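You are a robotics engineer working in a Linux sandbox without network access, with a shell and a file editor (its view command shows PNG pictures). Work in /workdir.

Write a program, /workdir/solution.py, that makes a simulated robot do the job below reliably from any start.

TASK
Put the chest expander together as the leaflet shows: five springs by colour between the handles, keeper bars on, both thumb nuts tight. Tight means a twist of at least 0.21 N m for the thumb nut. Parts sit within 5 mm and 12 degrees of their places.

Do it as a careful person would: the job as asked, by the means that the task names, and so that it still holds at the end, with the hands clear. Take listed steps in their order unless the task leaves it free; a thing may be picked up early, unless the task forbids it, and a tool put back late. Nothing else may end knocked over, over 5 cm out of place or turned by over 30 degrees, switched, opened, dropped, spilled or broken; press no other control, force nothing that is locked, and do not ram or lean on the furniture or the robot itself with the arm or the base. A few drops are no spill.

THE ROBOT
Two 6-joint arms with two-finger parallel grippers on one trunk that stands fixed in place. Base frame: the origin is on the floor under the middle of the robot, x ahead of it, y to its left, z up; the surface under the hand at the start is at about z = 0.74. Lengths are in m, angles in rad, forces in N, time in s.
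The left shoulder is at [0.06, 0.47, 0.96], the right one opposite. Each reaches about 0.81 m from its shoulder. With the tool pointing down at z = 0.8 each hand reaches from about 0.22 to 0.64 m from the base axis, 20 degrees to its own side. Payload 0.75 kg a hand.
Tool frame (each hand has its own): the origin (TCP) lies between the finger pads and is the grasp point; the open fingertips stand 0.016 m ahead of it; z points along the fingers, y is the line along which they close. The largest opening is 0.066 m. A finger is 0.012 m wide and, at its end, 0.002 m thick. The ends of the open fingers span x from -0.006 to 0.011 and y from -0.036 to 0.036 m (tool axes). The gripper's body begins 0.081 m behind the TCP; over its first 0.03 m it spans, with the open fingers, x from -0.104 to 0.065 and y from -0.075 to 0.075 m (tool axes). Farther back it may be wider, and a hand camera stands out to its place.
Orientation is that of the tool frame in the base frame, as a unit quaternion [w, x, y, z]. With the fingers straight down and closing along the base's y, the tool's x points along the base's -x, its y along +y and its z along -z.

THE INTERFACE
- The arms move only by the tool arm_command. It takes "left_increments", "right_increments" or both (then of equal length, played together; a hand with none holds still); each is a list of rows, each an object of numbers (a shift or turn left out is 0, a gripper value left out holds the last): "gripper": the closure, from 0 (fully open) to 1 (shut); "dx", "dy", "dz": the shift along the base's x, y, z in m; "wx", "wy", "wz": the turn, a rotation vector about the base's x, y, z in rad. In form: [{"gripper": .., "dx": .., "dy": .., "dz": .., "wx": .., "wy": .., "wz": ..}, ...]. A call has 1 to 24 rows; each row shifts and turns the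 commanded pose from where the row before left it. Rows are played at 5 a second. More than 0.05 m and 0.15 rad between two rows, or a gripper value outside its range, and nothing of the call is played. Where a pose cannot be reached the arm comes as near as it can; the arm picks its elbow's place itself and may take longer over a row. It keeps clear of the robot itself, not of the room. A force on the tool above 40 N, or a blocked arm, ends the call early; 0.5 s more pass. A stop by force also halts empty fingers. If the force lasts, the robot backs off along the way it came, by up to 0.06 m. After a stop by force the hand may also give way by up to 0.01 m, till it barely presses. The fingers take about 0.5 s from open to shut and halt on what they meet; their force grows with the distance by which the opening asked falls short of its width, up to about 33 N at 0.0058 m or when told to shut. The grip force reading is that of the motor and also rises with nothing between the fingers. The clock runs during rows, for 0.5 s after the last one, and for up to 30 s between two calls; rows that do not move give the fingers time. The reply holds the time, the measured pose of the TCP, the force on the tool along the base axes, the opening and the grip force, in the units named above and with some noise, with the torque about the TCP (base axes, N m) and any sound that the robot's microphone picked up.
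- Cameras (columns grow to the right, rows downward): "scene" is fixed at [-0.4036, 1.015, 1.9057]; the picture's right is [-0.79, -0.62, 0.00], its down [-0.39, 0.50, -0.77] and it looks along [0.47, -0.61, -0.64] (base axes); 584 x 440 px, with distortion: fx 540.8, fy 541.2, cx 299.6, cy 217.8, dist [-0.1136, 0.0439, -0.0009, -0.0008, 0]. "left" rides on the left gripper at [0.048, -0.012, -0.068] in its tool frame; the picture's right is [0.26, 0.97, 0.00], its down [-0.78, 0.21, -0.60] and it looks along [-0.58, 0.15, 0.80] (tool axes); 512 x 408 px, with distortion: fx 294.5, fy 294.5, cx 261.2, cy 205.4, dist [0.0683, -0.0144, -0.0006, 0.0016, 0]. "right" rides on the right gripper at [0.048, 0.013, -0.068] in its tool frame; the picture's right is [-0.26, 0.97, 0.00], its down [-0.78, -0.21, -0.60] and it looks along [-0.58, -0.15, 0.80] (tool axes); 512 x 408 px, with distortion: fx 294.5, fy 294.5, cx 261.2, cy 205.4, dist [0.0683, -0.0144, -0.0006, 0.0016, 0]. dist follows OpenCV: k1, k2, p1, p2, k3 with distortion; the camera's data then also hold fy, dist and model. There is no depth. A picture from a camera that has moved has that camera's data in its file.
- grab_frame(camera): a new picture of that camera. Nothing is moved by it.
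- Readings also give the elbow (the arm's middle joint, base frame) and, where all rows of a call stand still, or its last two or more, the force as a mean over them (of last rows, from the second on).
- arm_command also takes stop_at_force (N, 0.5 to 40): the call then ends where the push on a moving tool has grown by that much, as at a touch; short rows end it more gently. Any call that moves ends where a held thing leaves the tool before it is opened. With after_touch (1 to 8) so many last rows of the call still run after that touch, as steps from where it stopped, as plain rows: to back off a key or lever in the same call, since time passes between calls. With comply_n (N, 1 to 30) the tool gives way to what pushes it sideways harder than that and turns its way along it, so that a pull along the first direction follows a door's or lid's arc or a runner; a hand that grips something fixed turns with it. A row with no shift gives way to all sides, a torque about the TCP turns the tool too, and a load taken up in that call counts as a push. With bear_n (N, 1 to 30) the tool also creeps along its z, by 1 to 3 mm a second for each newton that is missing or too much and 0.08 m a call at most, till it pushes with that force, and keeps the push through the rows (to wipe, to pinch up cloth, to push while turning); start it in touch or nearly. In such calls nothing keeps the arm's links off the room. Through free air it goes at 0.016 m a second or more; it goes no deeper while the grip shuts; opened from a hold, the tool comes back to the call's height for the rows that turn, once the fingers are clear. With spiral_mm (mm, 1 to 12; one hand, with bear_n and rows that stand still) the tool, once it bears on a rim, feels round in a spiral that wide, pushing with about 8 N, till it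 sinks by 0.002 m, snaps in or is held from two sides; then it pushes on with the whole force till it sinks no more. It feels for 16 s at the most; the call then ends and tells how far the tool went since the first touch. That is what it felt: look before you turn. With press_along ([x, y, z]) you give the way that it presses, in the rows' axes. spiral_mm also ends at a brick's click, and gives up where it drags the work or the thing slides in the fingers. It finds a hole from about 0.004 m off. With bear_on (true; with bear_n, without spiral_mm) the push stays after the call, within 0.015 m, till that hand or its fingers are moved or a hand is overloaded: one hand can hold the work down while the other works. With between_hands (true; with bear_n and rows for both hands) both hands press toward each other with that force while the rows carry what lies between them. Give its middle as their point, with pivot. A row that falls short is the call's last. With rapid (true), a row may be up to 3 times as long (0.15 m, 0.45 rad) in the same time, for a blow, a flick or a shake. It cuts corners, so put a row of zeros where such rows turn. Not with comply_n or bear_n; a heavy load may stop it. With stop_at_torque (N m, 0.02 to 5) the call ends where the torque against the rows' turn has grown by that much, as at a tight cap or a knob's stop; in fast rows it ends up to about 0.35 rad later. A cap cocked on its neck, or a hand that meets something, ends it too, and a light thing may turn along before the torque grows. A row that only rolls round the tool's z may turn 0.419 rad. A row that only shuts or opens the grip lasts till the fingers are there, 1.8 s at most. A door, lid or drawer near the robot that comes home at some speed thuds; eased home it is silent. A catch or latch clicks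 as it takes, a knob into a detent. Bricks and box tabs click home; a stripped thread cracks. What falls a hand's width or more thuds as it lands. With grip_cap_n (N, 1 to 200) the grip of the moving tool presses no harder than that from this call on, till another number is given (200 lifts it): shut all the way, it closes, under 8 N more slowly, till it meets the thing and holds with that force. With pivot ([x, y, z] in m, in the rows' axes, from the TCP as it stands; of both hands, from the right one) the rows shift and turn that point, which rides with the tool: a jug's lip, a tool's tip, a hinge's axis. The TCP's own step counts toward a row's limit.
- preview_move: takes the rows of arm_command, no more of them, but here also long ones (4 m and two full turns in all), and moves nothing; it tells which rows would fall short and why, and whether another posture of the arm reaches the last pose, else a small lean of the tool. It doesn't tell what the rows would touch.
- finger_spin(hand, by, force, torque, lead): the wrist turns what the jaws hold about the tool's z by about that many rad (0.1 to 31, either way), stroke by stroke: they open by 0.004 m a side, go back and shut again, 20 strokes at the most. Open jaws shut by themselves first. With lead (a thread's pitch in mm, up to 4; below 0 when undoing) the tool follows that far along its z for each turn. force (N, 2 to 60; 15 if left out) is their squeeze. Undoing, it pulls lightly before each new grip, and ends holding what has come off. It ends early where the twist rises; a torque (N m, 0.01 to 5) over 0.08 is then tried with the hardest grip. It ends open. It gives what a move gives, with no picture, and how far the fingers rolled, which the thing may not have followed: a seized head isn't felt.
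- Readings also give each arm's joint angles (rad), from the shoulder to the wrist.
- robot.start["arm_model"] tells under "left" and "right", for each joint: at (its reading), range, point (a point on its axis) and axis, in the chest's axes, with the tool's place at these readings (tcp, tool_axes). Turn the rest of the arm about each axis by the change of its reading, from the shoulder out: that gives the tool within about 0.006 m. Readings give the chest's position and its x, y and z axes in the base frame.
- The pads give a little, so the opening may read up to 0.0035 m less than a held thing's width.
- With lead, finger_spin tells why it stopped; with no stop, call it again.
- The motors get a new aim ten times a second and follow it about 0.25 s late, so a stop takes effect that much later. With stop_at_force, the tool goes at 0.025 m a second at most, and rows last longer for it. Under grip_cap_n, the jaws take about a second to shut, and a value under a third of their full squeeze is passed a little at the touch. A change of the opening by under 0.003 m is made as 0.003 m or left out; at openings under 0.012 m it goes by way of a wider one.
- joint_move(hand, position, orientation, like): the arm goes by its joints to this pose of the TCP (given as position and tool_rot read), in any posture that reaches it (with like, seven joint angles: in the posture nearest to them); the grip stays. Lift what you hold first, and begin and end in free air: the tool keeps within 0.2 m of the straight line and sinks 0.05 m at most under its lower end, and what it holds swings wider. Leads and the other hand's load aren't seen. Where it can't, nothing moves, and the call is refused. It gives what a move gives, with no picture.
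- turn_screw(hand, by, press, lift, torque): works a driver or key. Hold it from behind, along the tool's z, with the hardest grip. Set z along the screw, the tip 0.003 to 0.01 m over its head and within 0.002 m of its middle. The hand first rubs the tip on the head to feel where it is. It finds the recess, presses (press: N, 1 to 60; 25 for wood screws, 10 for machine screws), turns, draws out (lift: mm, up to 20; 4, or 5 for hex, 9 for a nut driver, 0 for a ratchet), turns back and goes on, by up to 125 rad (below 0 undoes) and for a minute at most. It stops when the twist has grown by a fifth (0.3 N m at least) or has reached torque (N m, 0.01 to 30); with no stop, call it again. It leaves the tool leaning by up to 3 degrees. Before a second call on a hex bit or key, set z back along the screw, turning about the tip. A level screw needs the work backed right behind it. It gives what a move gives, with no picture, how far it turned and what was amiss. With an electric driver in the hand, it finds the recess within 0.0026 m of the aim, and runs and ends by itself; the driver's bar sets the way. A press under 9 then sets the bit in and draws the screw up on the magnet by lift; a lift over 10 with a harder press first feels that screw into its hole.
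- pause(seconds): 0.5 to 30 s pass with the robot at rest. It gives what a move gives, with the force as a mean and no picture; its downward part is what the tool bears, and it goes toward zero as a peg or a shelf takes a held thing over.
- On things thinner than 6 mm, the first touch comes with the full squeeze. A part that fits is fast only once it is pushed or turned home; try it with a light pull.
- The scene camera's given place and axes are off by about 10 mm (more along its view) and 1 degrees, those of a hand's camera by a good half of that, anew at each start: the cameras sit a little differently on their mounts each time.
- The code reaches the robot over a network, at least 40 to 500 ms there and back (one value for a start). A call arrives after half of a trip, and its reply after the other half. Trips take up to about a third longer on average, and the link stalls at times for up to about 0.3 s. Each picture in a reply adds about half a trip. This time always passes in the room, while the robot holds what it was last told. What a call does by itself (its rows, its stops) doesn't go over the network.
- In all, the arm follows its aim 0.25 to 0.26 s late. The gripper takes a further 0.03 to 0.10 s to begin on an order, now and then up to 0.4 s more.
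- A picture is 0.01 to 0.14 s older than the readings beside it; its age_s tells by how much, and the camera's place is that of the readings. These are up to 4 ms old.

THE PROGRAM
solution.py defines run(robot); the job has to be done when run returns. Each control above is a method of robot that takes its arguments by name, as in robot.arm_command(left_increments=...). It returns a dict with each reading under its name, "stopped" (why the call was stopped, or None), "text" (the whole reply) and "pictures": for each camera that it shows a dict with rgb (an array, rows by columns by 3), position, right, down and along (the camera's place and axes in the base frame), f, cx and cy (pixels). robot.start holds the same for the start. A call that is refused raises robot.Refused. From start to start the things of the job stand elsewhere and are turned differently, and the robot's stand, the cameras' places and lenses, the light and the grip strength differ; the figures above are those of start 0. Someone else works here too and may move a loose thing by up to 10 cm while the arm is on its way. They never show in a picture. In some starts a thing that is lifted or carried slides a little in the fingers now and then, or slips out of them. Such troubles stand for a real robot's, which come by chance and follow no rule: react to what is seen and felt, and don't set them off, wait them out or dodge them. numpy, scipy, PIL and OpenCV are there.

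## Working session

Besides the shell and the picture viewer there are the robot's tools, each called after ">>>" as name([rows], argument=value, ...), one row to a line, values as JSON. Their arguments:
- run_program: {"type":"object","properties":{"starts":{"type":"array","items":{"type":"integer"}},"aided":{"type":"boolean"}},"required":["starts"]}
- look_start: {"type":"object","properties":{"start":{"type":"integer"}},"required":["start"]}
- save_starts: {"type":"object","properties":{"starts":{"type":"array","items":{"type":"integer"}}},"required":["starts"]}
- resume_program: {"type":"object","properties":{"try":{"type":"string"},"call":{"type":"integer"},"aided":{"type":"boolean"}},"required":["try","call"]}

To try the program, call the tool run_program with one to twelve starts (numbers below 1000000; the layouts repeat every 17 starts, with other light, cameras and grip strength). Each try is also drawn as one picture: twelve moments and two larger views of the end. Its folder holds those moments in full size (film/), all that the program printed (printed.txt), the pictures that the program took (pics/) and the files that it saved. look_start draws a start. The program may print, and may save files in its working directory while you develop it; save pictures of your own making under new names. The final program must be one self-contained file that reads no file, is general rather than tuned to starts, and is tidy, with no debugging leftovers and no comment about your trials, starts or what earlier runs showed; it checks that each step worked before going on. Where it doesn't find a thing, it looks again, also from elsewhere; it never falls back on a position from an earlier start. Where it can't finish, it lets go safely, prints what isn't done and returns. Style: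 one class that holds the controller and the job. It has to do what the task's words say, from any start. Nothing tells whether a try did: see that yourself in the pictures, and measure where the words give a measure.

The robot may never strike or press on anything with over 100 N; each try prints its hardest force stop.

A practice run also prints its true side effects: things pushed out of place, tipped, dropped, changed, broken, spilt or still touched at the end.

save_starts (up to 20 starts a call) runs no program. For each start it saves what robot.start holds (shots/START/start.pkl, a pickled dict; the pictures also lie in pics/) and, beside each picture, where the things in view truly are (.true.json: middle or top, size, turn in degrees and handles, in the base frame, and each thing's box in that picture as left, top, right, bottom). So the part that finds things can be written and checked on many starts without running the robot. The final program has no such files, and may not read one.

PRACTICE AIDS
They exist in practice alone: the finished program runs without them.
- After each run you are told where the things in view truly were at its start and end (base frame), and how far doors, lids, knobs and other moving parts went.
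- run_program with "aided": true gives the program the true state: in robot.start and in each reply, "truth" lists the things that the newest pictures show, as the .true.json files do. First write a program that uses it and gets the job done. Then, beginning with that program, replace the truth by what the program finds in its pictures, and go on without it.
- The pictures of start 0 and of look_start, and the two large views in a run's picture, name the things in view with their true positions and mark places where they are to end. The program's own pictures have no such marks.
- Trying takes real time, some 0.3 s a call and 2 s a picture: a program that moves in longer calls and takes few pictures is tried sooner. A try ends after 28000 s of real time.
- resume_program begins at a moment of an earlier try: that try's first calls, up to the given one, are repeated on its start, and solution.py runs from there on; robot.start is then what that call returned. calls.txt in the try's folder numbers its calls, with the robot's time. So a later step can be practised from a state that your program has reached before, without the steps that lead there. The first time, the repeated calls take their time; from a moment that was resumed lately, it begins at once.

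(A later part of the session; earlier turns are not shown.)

```bash
cd /workdir; ls; wc -l src/*; cat src/a_geom.py
```

```text
ba.py
ba_init.py
ba_show.py
build.py
core.py
dbg.py
dev.py
devlib.py
dry.py
ffit.py
ffit2.py
kerr.py
kerr2.py
kin.py
mont.py
pics
plot.py
runs
shots
solution.py
src
start0
t10.py
t2.py
t3.py
t4.py
t5.py
t6.py
t7.py
t8.py
t9.py
t_survey.py
tm.py
tm2.py
tmp
vis0.py
  460 src/a_geom.py
  322 src/b_filter.py
  138 src/c_motion.py
   80 src/d_survey.py
  220 src/e_handle.py
  167 src/f_job.py
   11 src/x1.py
   12 src/x2.py
   17 src/x3.py
    6 src/x4.py
   85 src/z_dev.py
 1518 total
"""Assembles the chest expander: two handles, five springs, two keeper bars, two thumb nuts.

The hand cameras fit edge models of the parts. One Kalman filter holds the poses of all parts
together with the errors of both arms, so every picture also calibrates the arm that took it.
Lengths are in metres and angles in radians; the part drawings are in millimetres.
"""
import itertools
from functools import partial
from types import SimpleNamespace

import cv2
import numpy as np
from scipy.spatial import ConvexHull
from scipy.spatial.transform import Rotation

TABLE = 0.74                        # height of the table top
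BOARD = 0.008                       # thickness of the two boards
JOINTS = [0, 1, 3, 4, 5, 6]         # the readings that belong to real joints
SENSES = 8                          # edge directions that are told apart
# hue and its spread in degrees, least and greatest saturation
HUES = {"orange": (27, 7, 0.45, 1.1), "yellow": (45, 9, 0.45, 1.1), "blue": (218, 18, 0.4, 1.1),
        "red": (2, 11, 0.45, 1.1), "beige": (40, 20, 0.1, 0.45)}
TINTS = list(HUES) + ["dark", "light"]
TIP = np.array([0.004, 0, 0.016])   # the middle between the fingertips in the tool frame
EYES = np.array([(-0.12, 0, 0), (0.12, 0, 0)])          # of a spring
HOLES = np.array([(0, -0.03, 0), (0, 0.03, 0)])         # points that steer a keeper bar
MAP_CORNER, MAP_SIZE, MAP_PITCH = np.array([0.1, -0.9]), (200, 450), 0.004     # the map of the table


# ---------------------------------------------------------------------------------- geometry

def turn(vector):
    return Rotation.from_rotvec(vector).as_matrix()


def frame(position=(0, 0, 0), rotation=(0, 0, 0)):
    """A 4 x 4 pose from a position and a rotation vector or matrix."""
    pose = np.eye(4)
    pose[:3, :3] = rotation if np.ndim(rotation) == 2 else turn(np.array(rotation, float))
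    pose[:3, 3] = position
    return pose


def flat(x, y, z, yaw=0.0):
    return frame((x, y, z), (0, 0, yaw))


def inverse(pose):
    return frame(-pose[:3, :3].T @ pose[:3, 3], pose[:3, :3].T)


def carry(pose, points):
    return np.asarray(points) @ pose[:3, :3].T + pose[:3, 3]


def step(six):
    return frame(six[:3], six[3:])


def twist(pose):
    return np.r_[pose[:3, 3], Rotation.from_matrix(pose[:3, :3]).as_rotvec()]


def adjoint(pose):
    """Carries a small twist (shift, turn) out of the given frame."""
    rotation = pose[:3, :3]
    return np.block([[rotation, np.cross(pose[:3, 3], rotation.T).T], [np.zeros((3, 3)), rotation]])


def yaw_of(pose):
    return np.arctan2(pose[1, 0], pose[0, 0])


def wrap(angle, period=2 * np.pi):
    return (angle + period / 2) % period - period / 2


def spread(*sigmas):
    return np.diag(np.square(sigmas))


# ------------------------------------------------------------------------------- part models

def box(xs, ys, zs, bevel=0.0):
    ranges = np.array([xs, ys, zs], float)
    inner = ranges + [bevel, -bevel]
    return np.array([corner for k in range(3) for corner in itertools.product(
        *[ranges[i] if i == k else inner[i] for i in range(3)])])


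def lathe(axis, centre, profile, sides=24):
    """Rings about a coordinate axis, given as (place along it, radius)."""
    angle = np.arange(sides) * 2 * np.pi / sides
    rings = [np.c_[np.full(sides, at), radius * np.cos(angle), radius * np.sin(angle)] for at, radius in profile]
    return np.roll(np.vstack(rings), axis, axis=1) + centre


def shape(solids, rims=(), tints=(), length=None, spacing=1.5, crease=60):
    """Samples the edges of convex solids and the rims of holes; tints are coloured spots on top."""
    edges, planes, up = [], [], np.array([0, 0, 1.0])
    for corners in solids:
        corners = np.unique(corners, axis=0) * 1e-3
        hull = ConvexHull(corners)
        normals = hull.equations[:, :3]
        planes.append(np.unique(hull.equations.round(6), axis=0))
        for i, k in np.argwhere(hull.neighbors > np.arange(len(normals))[:, None]):
            first, second = normals[i], normals[hull.neighbors[i, k]]
            if first @ second < 0.9998:
                edges.append((*corners[np.delete(hull.simplices[i], k)], first, second, first + second,
                              first @ second < np.cos(np.radians(crease))))
    for ring in rims:
        ring = ring * 1e-3
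        edges += [(a, b, up, up, ring.mean(0) - a, True) for a, b in zip(ring, np.roll(ring, 1, axis=0))]
    samples = []
    for a, b, *rest in edges:
        count = max(1, round(np.linalg.norm(b - a) * 1e3 / spacing))
        samples += [(a + (b - a) * (k + 0.5) / count, (b - a) / count, *rest) for k in range(count)]
    points, runs, first, second, outward, sharp = map(np.array, zip(*samples))
    weights = np.ones(len(points))
    if length is not None:
        weights[np.abs(runs[:, length]) < 0.95 * np.linalg.norm(runs, axis=1)] = 2.5
    spots = [(*spot, TINTS.index(tint)) for tint, places in tints for spot in places]
    spots = np.array(spots, float).reshape(-1, 4)
    return SimpleNamespace(points=points, runs=runs, first=first, second=second, outward=outward, sharp=sharp,
                           weights=weights, planes=planes, spots=spots[:, :3] * 1e-3, tints=spots[:, 3].astype(int),
                           low=points.min(0), high=points.max(0))


def handle_shape():
    """Origin under the stud, x toward the springs, y along the bar."""
    solids = [box((-11.6, 11.6), (-71.7, 71.7), (0, 10), 0.8),
              lathe(1, (-85.15, 0, 13.25), [(-60.9, 10.5), (-35, 12.55), (0, 12.87), (35, 12.55), (60.9, 10.5)]),
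              lathe(2, (0, 0, 0), [(10, 2.9), (32, 2.9), (33, 2.1)], 16)]
    solids += [lathe(2, (0, y, 0), [(10, 2.6), (20.3, 2.6), (21.8, 1.7)], 16) for y in (-56, -28, 28, 56)]
    for side in (1, -1):
        solids.append(lathe(1, (-85.15, 0, 13.25), [(side * 60.9, 12.73), (side * 71, 12.73)]))
        solids.append(np.array([(x, side * y, z) for y in (61.4, 70.6)
                                for x, z in ((-10.6, 0.5), (-10.6, 9.67), (-77, 22.35), (-77, 1))]))
    dark = [(-7, y, 10.1) for y in range(-60, 61, 20)] + [(x, y, 9 - x / 5) for x in (-30, -60) for y in (-66, 66)]
    return shape(solids, tints=[("orange", [(-85, y, 26.2) for y in range(-50, 51, 10)]), ("dark", dark)])


def spring_shape(colour):
    """Origin in the middle, x along the spring, the eyes level."""
    solids, rims = [lathe(0, (0, 0, 0), [(-35, 7.5), (35, 7.5)])], []
    for end in (1, -1):
        solids += [lathe(0, (0, 0, 0), [(end * 35, 6.43), (end * 96.35, 6.43), (end * 103.4, 2.6)]),
                   lathe(2, (end * 120, 0, 0), [(-1.25, 8), (1.25, 8)]),
                   box(sorted((end * 103.4, end * 112.6)), (-3.1, 3.1), (-1.25, 1.25))]
        rims.append(lathe(2, (end * 120, 0, 0), [(1.25, 4.2)], 16))
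    model = shape(solids, rims, [(colour, [(x, 0, 7.5) for x in range(-30, 31, 6)])], length=0)
    x, y, z = np.abs(model.points.T) * 1e3
    model.weights[(x > 35.1) & (x < 103.5)] = 0.15                          # the ribbed coils have no clear outline
    model.weights[(x > 103.5) & (model.points[:, 2] < 1e-3)] = 0            # only the eyes' upper faces stand out
    model.weights[(x > 103.3) & (x < 113) & (y < 3)] = 0                    # no seams where the solids meet
    model.weights[(x > 34.9) & (x < 35.1) & (np.hypot(y, z) < 7)] = 0
    return model


def keeper_shape():
    """Origin under the middle hole, y along the bar."""
    holes = [lathe(2, (0, y, 0), [(9, 3.32)], 16) for y in range(-56, 57, 28)]
    light = [(x, y, 9) for x in (-5, 5) for y in range(-42, 43, 28)]
    return shape([box((-10, 10), (-70, 70), (0, 9))], holes, [("light", light)], length=1)


def nut_shape():
    """Origin under the collar."""
    return shape([lathe(2, (0, 0, 0), [(4.8, 13.64), (14.8, 13.64)], 36)], [lathe(2, (0, 0, 0), [(14.8, 2.96)], 16)],
                 [("yellow", lathe(2, (0, 0, 0), [(14.8, 9)], 8))])


def board_shape(tint, rails):
    """Origin under the middle, x along the long side."""
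    bare = [(x, y, 8) for x in (-80, -40, 0, 40, 80) for y in (-63, -21, 21, 63)]
    if not rails:
        bare = [(x, y, 8) for x in (-138, -70, 0, 70, 138) for y in (-98, 0, 98) if abs(x) > 100 or y]
    solids = [box((-145, 145), (-105, 105), (0, 8))] + [box((x - 6, x + 6), (-99, 99), (7, 18)) for x in rails]
    model = shape(solids, tints=[(tint, bare)], spacing=3)
    model.weights *= np.isin(np.round(model.points[:, 2] * 1e3, 2), (8, 18))        # only the upper edges stand out
    return model


def finger_solids(width):
    """The tapering ends of both fingers in the tool frame."""
    section = [(8.87, 0, 1.7, 16), (-1.12, 0, 1.7, 16), (16.3, 3.83, 18.7, -22), (-28.7, 7.66, 35.7, -60)]
    return [np.array([(x, side * (width * 500 + y), z) for x, *ys, z in section for y in ys]) for side in (1, -1)]


def finger_shape(width):
    """Only the outline that stands out against the background."""
    dark = [(x, side * (width * 500 + y), z) for side in (1, -1) for x, y, z in ((4, 0, 12), (12, 4, 0), (-4, 1, 4))]
    model = shape(finger_solids(width), tints=[("dark", dark)], crease=179)
    x, y, z = model.points.T
    inner = (x < -0.002) & (np.abs(y) < width / 2 + 0.006) & (z > -0.04)
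    model.weights *= (z > -0.016) | inner
    return model


def hand_shape(width):
    """All of a gripper that may hide something."""
    sections = ((-14, 16, 3.5, 19, -19), (-22, 29, 5, 27, -33), (-30, 34, 7, 34, -50), (-40, 34, 9, 42, -80))
    roots = [np.array([(x, side * (width * 500 + y), z) for *xy, z in sections for x in xy[:2] for y in xy[2:]])
             for side in (1, -1)]
    return shape(finger_solids(width) + roots + [box((-104, 65), (-75, 75), (-200, -81))], spacing=50)


def hidden(model, eye, points, grow=-1.5e-4):
    """Which points the model hides from the eye; all in the model's frame."""
    hit = np.zeros(len(points), bool)
    for planes in model.planes:
        room = grow - planes[:, :3] @ eye - planes[:, 3]
        rate = (points - eye) @ planes[:, :3].T
        share = room / np.where(np.abs(rate) < 1e-12, 1e-12, rate)
        hit |= np.where(rate < 0, share, 0).max(1) < np.minimum(np.where(rate >= 0, share, 1).min(1), 1)
    return hit


def outline(model, eye):
    """The samples on the silhouette and on the creases that face the eye."""
    sight = eye - model.points
    first, second = (model.first * sight).sum(1) > 0, (model.second * sight).sum(1) > 0
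    return np.flatnonzero(((first != second) | (first & model.sharp)) & (model.weights > 0))


# ---------------------------------------------------------------------------------- pictures

def prepare(image, valid):
    """The gradients of a picture and its cues: one map for each edge direction and each tint."""
    smooth = cv2.GaussianBlur(image, (0, 0), 0.7)
    gx, gy = cv2.Scharr(smooth, -1, 1, 0) / 32, cv2.Scharr(smooth, -1, 0, 1) / 32
    xx, xy, yy = (np.einsum("ijk,ijk->ij", a, b) for a, b in ((gx, gx), (gx, gy), (gy, gy)))
    energy = xx + yy + 1e-6
    grain = float(np.sqrt(np.median(energy[valid]))) if valid.any() else 1.0
    strength = energy / (energy + (5 + 2 * grain) ** 2)
    cos, sin = (xx - yy) / energy, 2 * xy / energy
    cues = [strength * np.maximum(cos * float(np.cos(a)) + sin * float(np.sin(a)), 0) ** 2
            for a in np.arange(SENSES) * 2 * np.pi / SENSES]
    hue, saturation, value = cv2.split(cv2.cvtColor(smooth.clip(0, 255) / 255, cv2.COLOR_RGB2HSV))
    for middle, width, least, most in HUES.values():
        band = np.clip(np.minimum(saturation - least, most - saturation) / 0.1 + 0.5, 0, 1)
        cues.append(np.exp(-0.5 * (wrap(hue - middle, 360) / width) ** 2) * band * np.clip(value / 0.1 - 2, 0, 1))
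    cues += [np.clip((0.42 - value) / 0.1, 0, 1), np.clip(np.minimum(value - 0.25, 0.5 - saturation) / 0.1, 0, 1)]
    return SimpleNamespace(image=image, valid=valid, gx=gx, gy=gy, grain=grain, cues=np.array(cues), blurred={})


def blurred_cues(view, sigma):
    """The cues, widened so that a near miss still scores; what is out of sight counts little."""
    if sigma not in view.blurred:
        maps = np.array([cv2.GaussianBlur(cue, (0, 0), sigma) for cue in view.cues * view.valid])
        maps[:SENSES] = np.minimum(maps[:SENSES] * max(1.0, 0.7 * sigma), 1)
        maps[:, ~view.valid] = 0.25
        view.blurred[sigma] = maps
    return view.blurred[sigma]


def project(view, points):
    return points[..., :2] / np.maximum(points[..., 2:], 1e-3) * view.lens[0, 0] + view.lens[:2, 2]


def pixels(view, points):
    """Rows and columns of points in the camera's frame, kept within the picture."""
    places = np.rint(project(view, points)).astype(int).clip(0, np.array(view.valid.shape[::-1]) - 1)
    return places[..., 1], places[..., 0]


def image_edges(view, model, pose, chosen):
    """Camera points, pixel places, pixel normals and pixel lengths of the chosen samples."""
    points = carry(pose, model.points[chosen])
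    places = project(view, points)
    runs = project(view, points + model.runs[chosen] @ pose[:3, :3].T) - places
    lengths = np.linalg.norm(runs, axis=1) + 1e-9
    return points, places, np.c_[-runs[:, 1], runs[:, 0]] / lengths[:, None], lengths


def sense_of(normals):
    return np.rint(np.arctan2(normals[:, 1], normals[:, 0]) / np.pi * SENSES).astype(int) % SENSES


def edge_rates(view, pose, points, normals):
    """Pixels that each edge moves along its normal for a small twist of the model."""
    depth = points[:, 2]
    rates = np.c_[normals, -(normals * points[:, :2]).sum(1) / depth] * (view.lens[0, 0] / depth)[:, None]
    rates = rates @ pose[:3, :3]
    return np.c_[rates, np.cross(carry(inverse(pose), points), rates)]


def nearest_edges(view, places, normals, reach):
    """Offset and strength of the likeliest edge along each normal."""
    along = np.arange(-reach - 1, reach + 1.01, 0.5)
    grid = (places[:, None] + along[None, :, None] * normals[:, None]).astype(np.float32)
    gx, gy = (cv2.remap(g, grid[..., 0], grid[..., 1], cv2.INTER_CUBIC) for g in (view.gx, view.gy))
    nx, ny = normals.T[:, :, None, None]
    across, aside = np.linalg.norm(gx * nx + gy * ny, axis=2), np.linalg.norm(gy * nx - gx * ny, axis=2)
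    before, here, after = across[:, :-2], across[:, 1:-1], across[:, 2:]
    peak = (here >= before) & (here > after) & (here > 1.5 * aside[:, 1:-1]) & (here > 1 + 1.5 * view.grain)
    offsets = along[1:-1] + 0.25 * (before - after) / np.minimum(before - 2 * here + after, -1e-6)
    strengths = peak * here / (here + 8)
    best = (strengths * np.exp(-0.5 * np.minimum(offsets / (0.6 * reach), 30) ** 2)).argmax(1)
    rows = np.arange(len(places))
    return np.where(peak[rows, best], offsets[rows, best], 0), strengths[rows, best]


def search(view, model, pose, doubt, chosen, spots, random):
    """The pose near the expected one that best matches the cues, by sampling ever more narrowly."""
    points, _, normals, lengths = image_edges(view, model, pose, chosen)
    rates = edge_rates(view, pose, points, normals)
    blur = np.sqrt(np.mean(((rates @ doubt) * rates).sum(1)))
    if blur < 0.8:
        return pose
    share = lengths * model.weights[chosen]
    picked = np.searchsorted(np.cumsum(share) / share.sum(), (np.arange(120) + 0.5) / 120)
    probes = np.vstack([model.points[chosen[picked]], model.spots[spots]]).astype(np.float32)
    layers = np.r_[sense_of(normals[picked]), SENSES + model.tints[spots]]
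    weights = np.r_[np.full(120, 1 / 120), np.full(len(spots), 0.4 / max(len(model.spots), 1))]
    values, axes = np.linalg.eigh(doubt)
    root = axes * np.sqrt(values.clip(0))
    count = int(np.clip(150 * blur, 300, 2500))
    best, scale = np.zeros((1, 6)), 1.2
    while blur * scale > 0.6:
        tries = np.vstack([best, best[random.integers(len(best), size=count)] + scale * random.normal(size=(count, 6))])
        moves = tries @ root.T
        rotations = (pose[:3, :3] @ turn(moves[:, 3:])).astype(np.float32)
        moved = probes @ rotations.transpose(0, 2, 1) + carry(pose, moves[:, :3]).astype(np.float32)[:, None]
        cues = blurred_cues(view, 1 if blur * scale < 4 else 2.5 if blur * scale < 12 else 5)
        scores = cues[(layers, *pixels(view, moved))] @ weights - 0.004 * np.square(tries).sum(1)
        best, scale = tries[np.argsort(-scores)[:max(6, count // 40)]], scale * 0.6
    return pose @ step(root @ best[0])


def refine(view, model, pose, expected, doubt, chosen):
    """Fits the samples to the nearest edges. Gives the pose, what the picture tells of it, and the support."""
    prior = np.zeros((7, 7))
    prior[:6, :6], prior[6, 6] = np.linalg.inv(doubt + 1e-12 * np.eye(6)), 1 / 0.3 ** 2
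    swell = 0.0
    for reach in (4, 3, 3, 2, 2, 1.5, 1.5):
        points, places, normals, lengths = image_edges(view, model, pose, chosen)
        rates = edge_rates(view, pose, points, normals)
        rates = np.c_[rates, np.sign((rates[:, :3] * model.outward[chosen]).sum(1))]
        offsets, strengths = nearest_edges(view, places + swell * rates[:, 6:] * normals, normals, reach)
        weights = strengths * np.minimum(lengths / 3, 1) * np.minimum(model.weights[chosen], 1)
        weights /= (1 + (offsets / (0.5 * reach)) ** 2) ** 2 * 0.5 ** 2
        info, pull = rates.T @ (rates * weights[:, None]), rates.T @ (weights * offsets)
        change = np.linalg.solve(info + prior, pull + prior @ np.r_[twist(inverse(pose) @ expected), -swell])
        pose, swell, pull = pose @ step(change[:6]), swell + change[6], pull - info @ change
    # All outlines may look a little too wide or too narrow; that freedom is taken out of the result.
    link = info[:6, 6] / (info[6, 6] + prior[6, 6])
    pull = pull[:6] - link * (pull[6] - prior[6, 6] * swell)
    info = info[:6, :6] - np.outer(link, info[6, :6])
    middle = np.average(points, axis=0, weights=lengths)
    lever = adjoint(frame(carry(inverse(pose), middle)))
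    floor = lever @ spread(*[1e-4 + 5e-4 * middle[2]] * 3, *[0.002] * 3) @ lever.T
    soften = np.linalg.inv(np.eye(6) + info @ floor)
    near = np.maximum(1.0, 3.5e-4 * view.lens[0, 0] / points[:, 2])
    matched = (strengths > 0) & (np.abs(offsets) < near)
    return SimpleNamespace(pose=pose, info=soften @ info, pull=soften @ pull, size=lengths.sum(),
                           support=np.average(matched, weights=lengths * model.weights[chosen]))


def from_above(view, camera, height, corner, size, pitch):
    """The picture as a map of a level plane: columns along x and rows along y from the corner."""
    plane = inverse(camera) @ np.array([[pitch, 0, corner[0]], [0, pitch, corner[1]], [0, 0, height], [0, 0, 1]])
    warp = dict(M=view.lens @ plane[:3], dsize=size, flags=cv2.INTER_LINEAR | cv2.WARP_INVERSE_MAP)
    ahead = np.add.outer(np.arange(size[1]) * plane[2, 1], np.arange(size[0]) * plane[2, 0]) + plane[2, 2] > 0.02
    return cv2.warpPerspective(view.image, borderMode=cv2.BORDER_REPLICATE, **warp), \
        (cv2.warpPerspective(view.valid.astype(np.float32), **warp) > 0.99) & ahead


def match(cues, model, period, pitch):
    """Best score and heading of the model's top view at every place of a map of cues."""
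    chosen = outline(model, np.array([1e-3, 1e-3, 10.0]))
    chosen = chosen[~hidden(model, np.array([1e-3, 1e-3, 10.0]), model.points[chosen])]
    share = np.linalg.norm(model.runs[chosen, :2], axis=1) * model.weights[chosen]
    chosen = chosen[np.searchsorted(np.cumsum(share) / share.sum(), (np.arange(60) + 0.5) / 60)]
    probes = np.vstack([model.points[chosen], model.spots])
    weights = np.r_[np.full(60, 1 / 60), np.full(len(model.spots), 0.6 / len(model.spots))].astype(np.float32)
    pad = int(np.linalg.norm(probes, axis=1).max() / pitch) + 2
    rows, columns = cues.shape[1:]
    padded = np.pad(cues, ((0, 0), (pad, pad), (pad, pad)), constant_values=0.25)
    best, heading = np.zeros((2, rows, columns), np.float32)
    for yaw in np.arange(0, max(period, 0.01), np.radians(4)):
        rotation = turn((0, 0, yaw))
        runs = model.runs[chosen] @ rotation.T
        layers = np.r_[sense_of(np.c_[-runs[:, 1], runs[:, 0]]), SENSES + model.tints]
        total = np.zeros((rows, columns), np.float32)
        for layer, weight, (x, y, _) in zip(layers, weights, np.rint(probes @ rotation.T / pitch).astype(int) + pad):
            total += weight * padded[layer, y:y + rows, x:x + columns]
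        heading[total > best] = yaw
        best = np.maximum(best, total)
    return best, heading


# -------------------------------------------------------------------------------- kinematics

def chain(arm, joints):
    """The tool's pose at these joint angles, and the twist that each joint gives it."""
    pose, pivots, axes = np.eye(4), [], []
    for point, axis, rotation in zip(arm.points, arm.axes, turn(arm.axes * (joints - arm.zero)[:, None])):
        pivots.append(carry(pose, point))
        axes.append(pose[:3, :3] @ axis)
        pose = pose @ frame(point - rotation @ point, rotation)
    return pose @ arm.home, np.hstack([np.cross(pivots, axes), axes]).T


def solve(arm, goal, joints):
    """The joint angles near the given ones that put the tool at the goal, or None."""
    for _ in range(40):
        pose, twists = chain(arm, joints)
        gap, rates = twist(inverse(pose) @ goal), adjoint(inverse(pose)) @ twists
        if np.abs(gap).max() < 1e-5:
            return joints
        change = np.linalg.solve(rates.T @ rates + 1e-6 * np.eye(6), rates.T @ gap)
        joints = joints + change * min(1, 0.4 / np.abs(change).max())
        joints[2] = max(joints[2], 0.25)
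    return None


def downward(position, yaw, tilt=0.0, lean=0.0):
    """A tool pose with the fingers down and its x along the heading. They tilt toward its -x and lean sideways."""
    return flat(*position, yaw) @ frame(rotation=(np.pi + lean, 0, 0)) @ frame(rotation=(0, -tilt, 0))


def strain(arm, poses):
    """A quick measure of how hard these tool poses are for an arm, there and somewhat higher; infinite if too hard."""
    wrist = poses[..., :3, 3] - 0.2 * poses[..., :3, 2] - arm.points[1] - arm.shift
    radius = np.hypot(wrist[..., 0], wrist[..., 1])
    stretch = np.hypot(radius, np.maximum(np.abs(wrist[..., 2]), np.abs(wrist[..., 2] + 0.08)))
    roll = np.abs(wrap(np.arctan2(poses[..., 1, 0], poses[..., 0, 0]) - np.arctan2(wrist[..., 1], wrist[..., 0]) + np.pi))
    cost = np.maximum(stretch - 0.56, 0) * 8 + np.maximum(0.3 - radius, 0) * 5 + 0.02 * roll ** 2
    return np.where((stretch < 0.596) & (radius > 0.2) & (roll < 2.75), cost, np.inf)


def holds(places, leans=(0,)):
    """Tool poses in a part's frame. A place is (middle of the fingertips, heading, width, cost, is it round)."""
    found = []
    for place, tilt, lean in itertools.product(places, (0, 0.17, 0.32, 0.45, -0.17, -0.32), leans):
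        tip, yaw, width, cost, is_round = place
        tip = np.array(tip) * 1e-3 + (0, 0, 0.004 * abs(tilt) + 0.008 * abs(lean))
        found.append(SimpleNamespace(pose=downward(tip, yaw, tilt, lean) @ frame(-TIP), width=width * 1e-3,
                                     tilt=tilt, lean=lean, round=is_round,
                                     cost=cost + abs(tilt) * (1.5 if tilt < 0 else 1) + 4 * abs(lean)))
    return found


def inside(model, points, grow):
    return any(((points @ planes[:, :3].T + planes[:, 3]).max(1) < grow).any() for planes in model.planes)


def raised(pose, height):
    return frame((0, 0, height)) @ pose


class Expander:
    """The controller and the job."""

    PLAY = np.array([1.2, 1.2, 1.5, 2.0, 2.0, 2.5]) * 1e-3     # slack between a motor and its link
    BAND = np.array([5, 13, 9.5, 3, 2, 3]) * 1e-3              # first guess of how far each joint trails its aim
    OPEN = 0.066
    CLEAR = TABLE + 0.1                                         # the TCP's least height on the way
```

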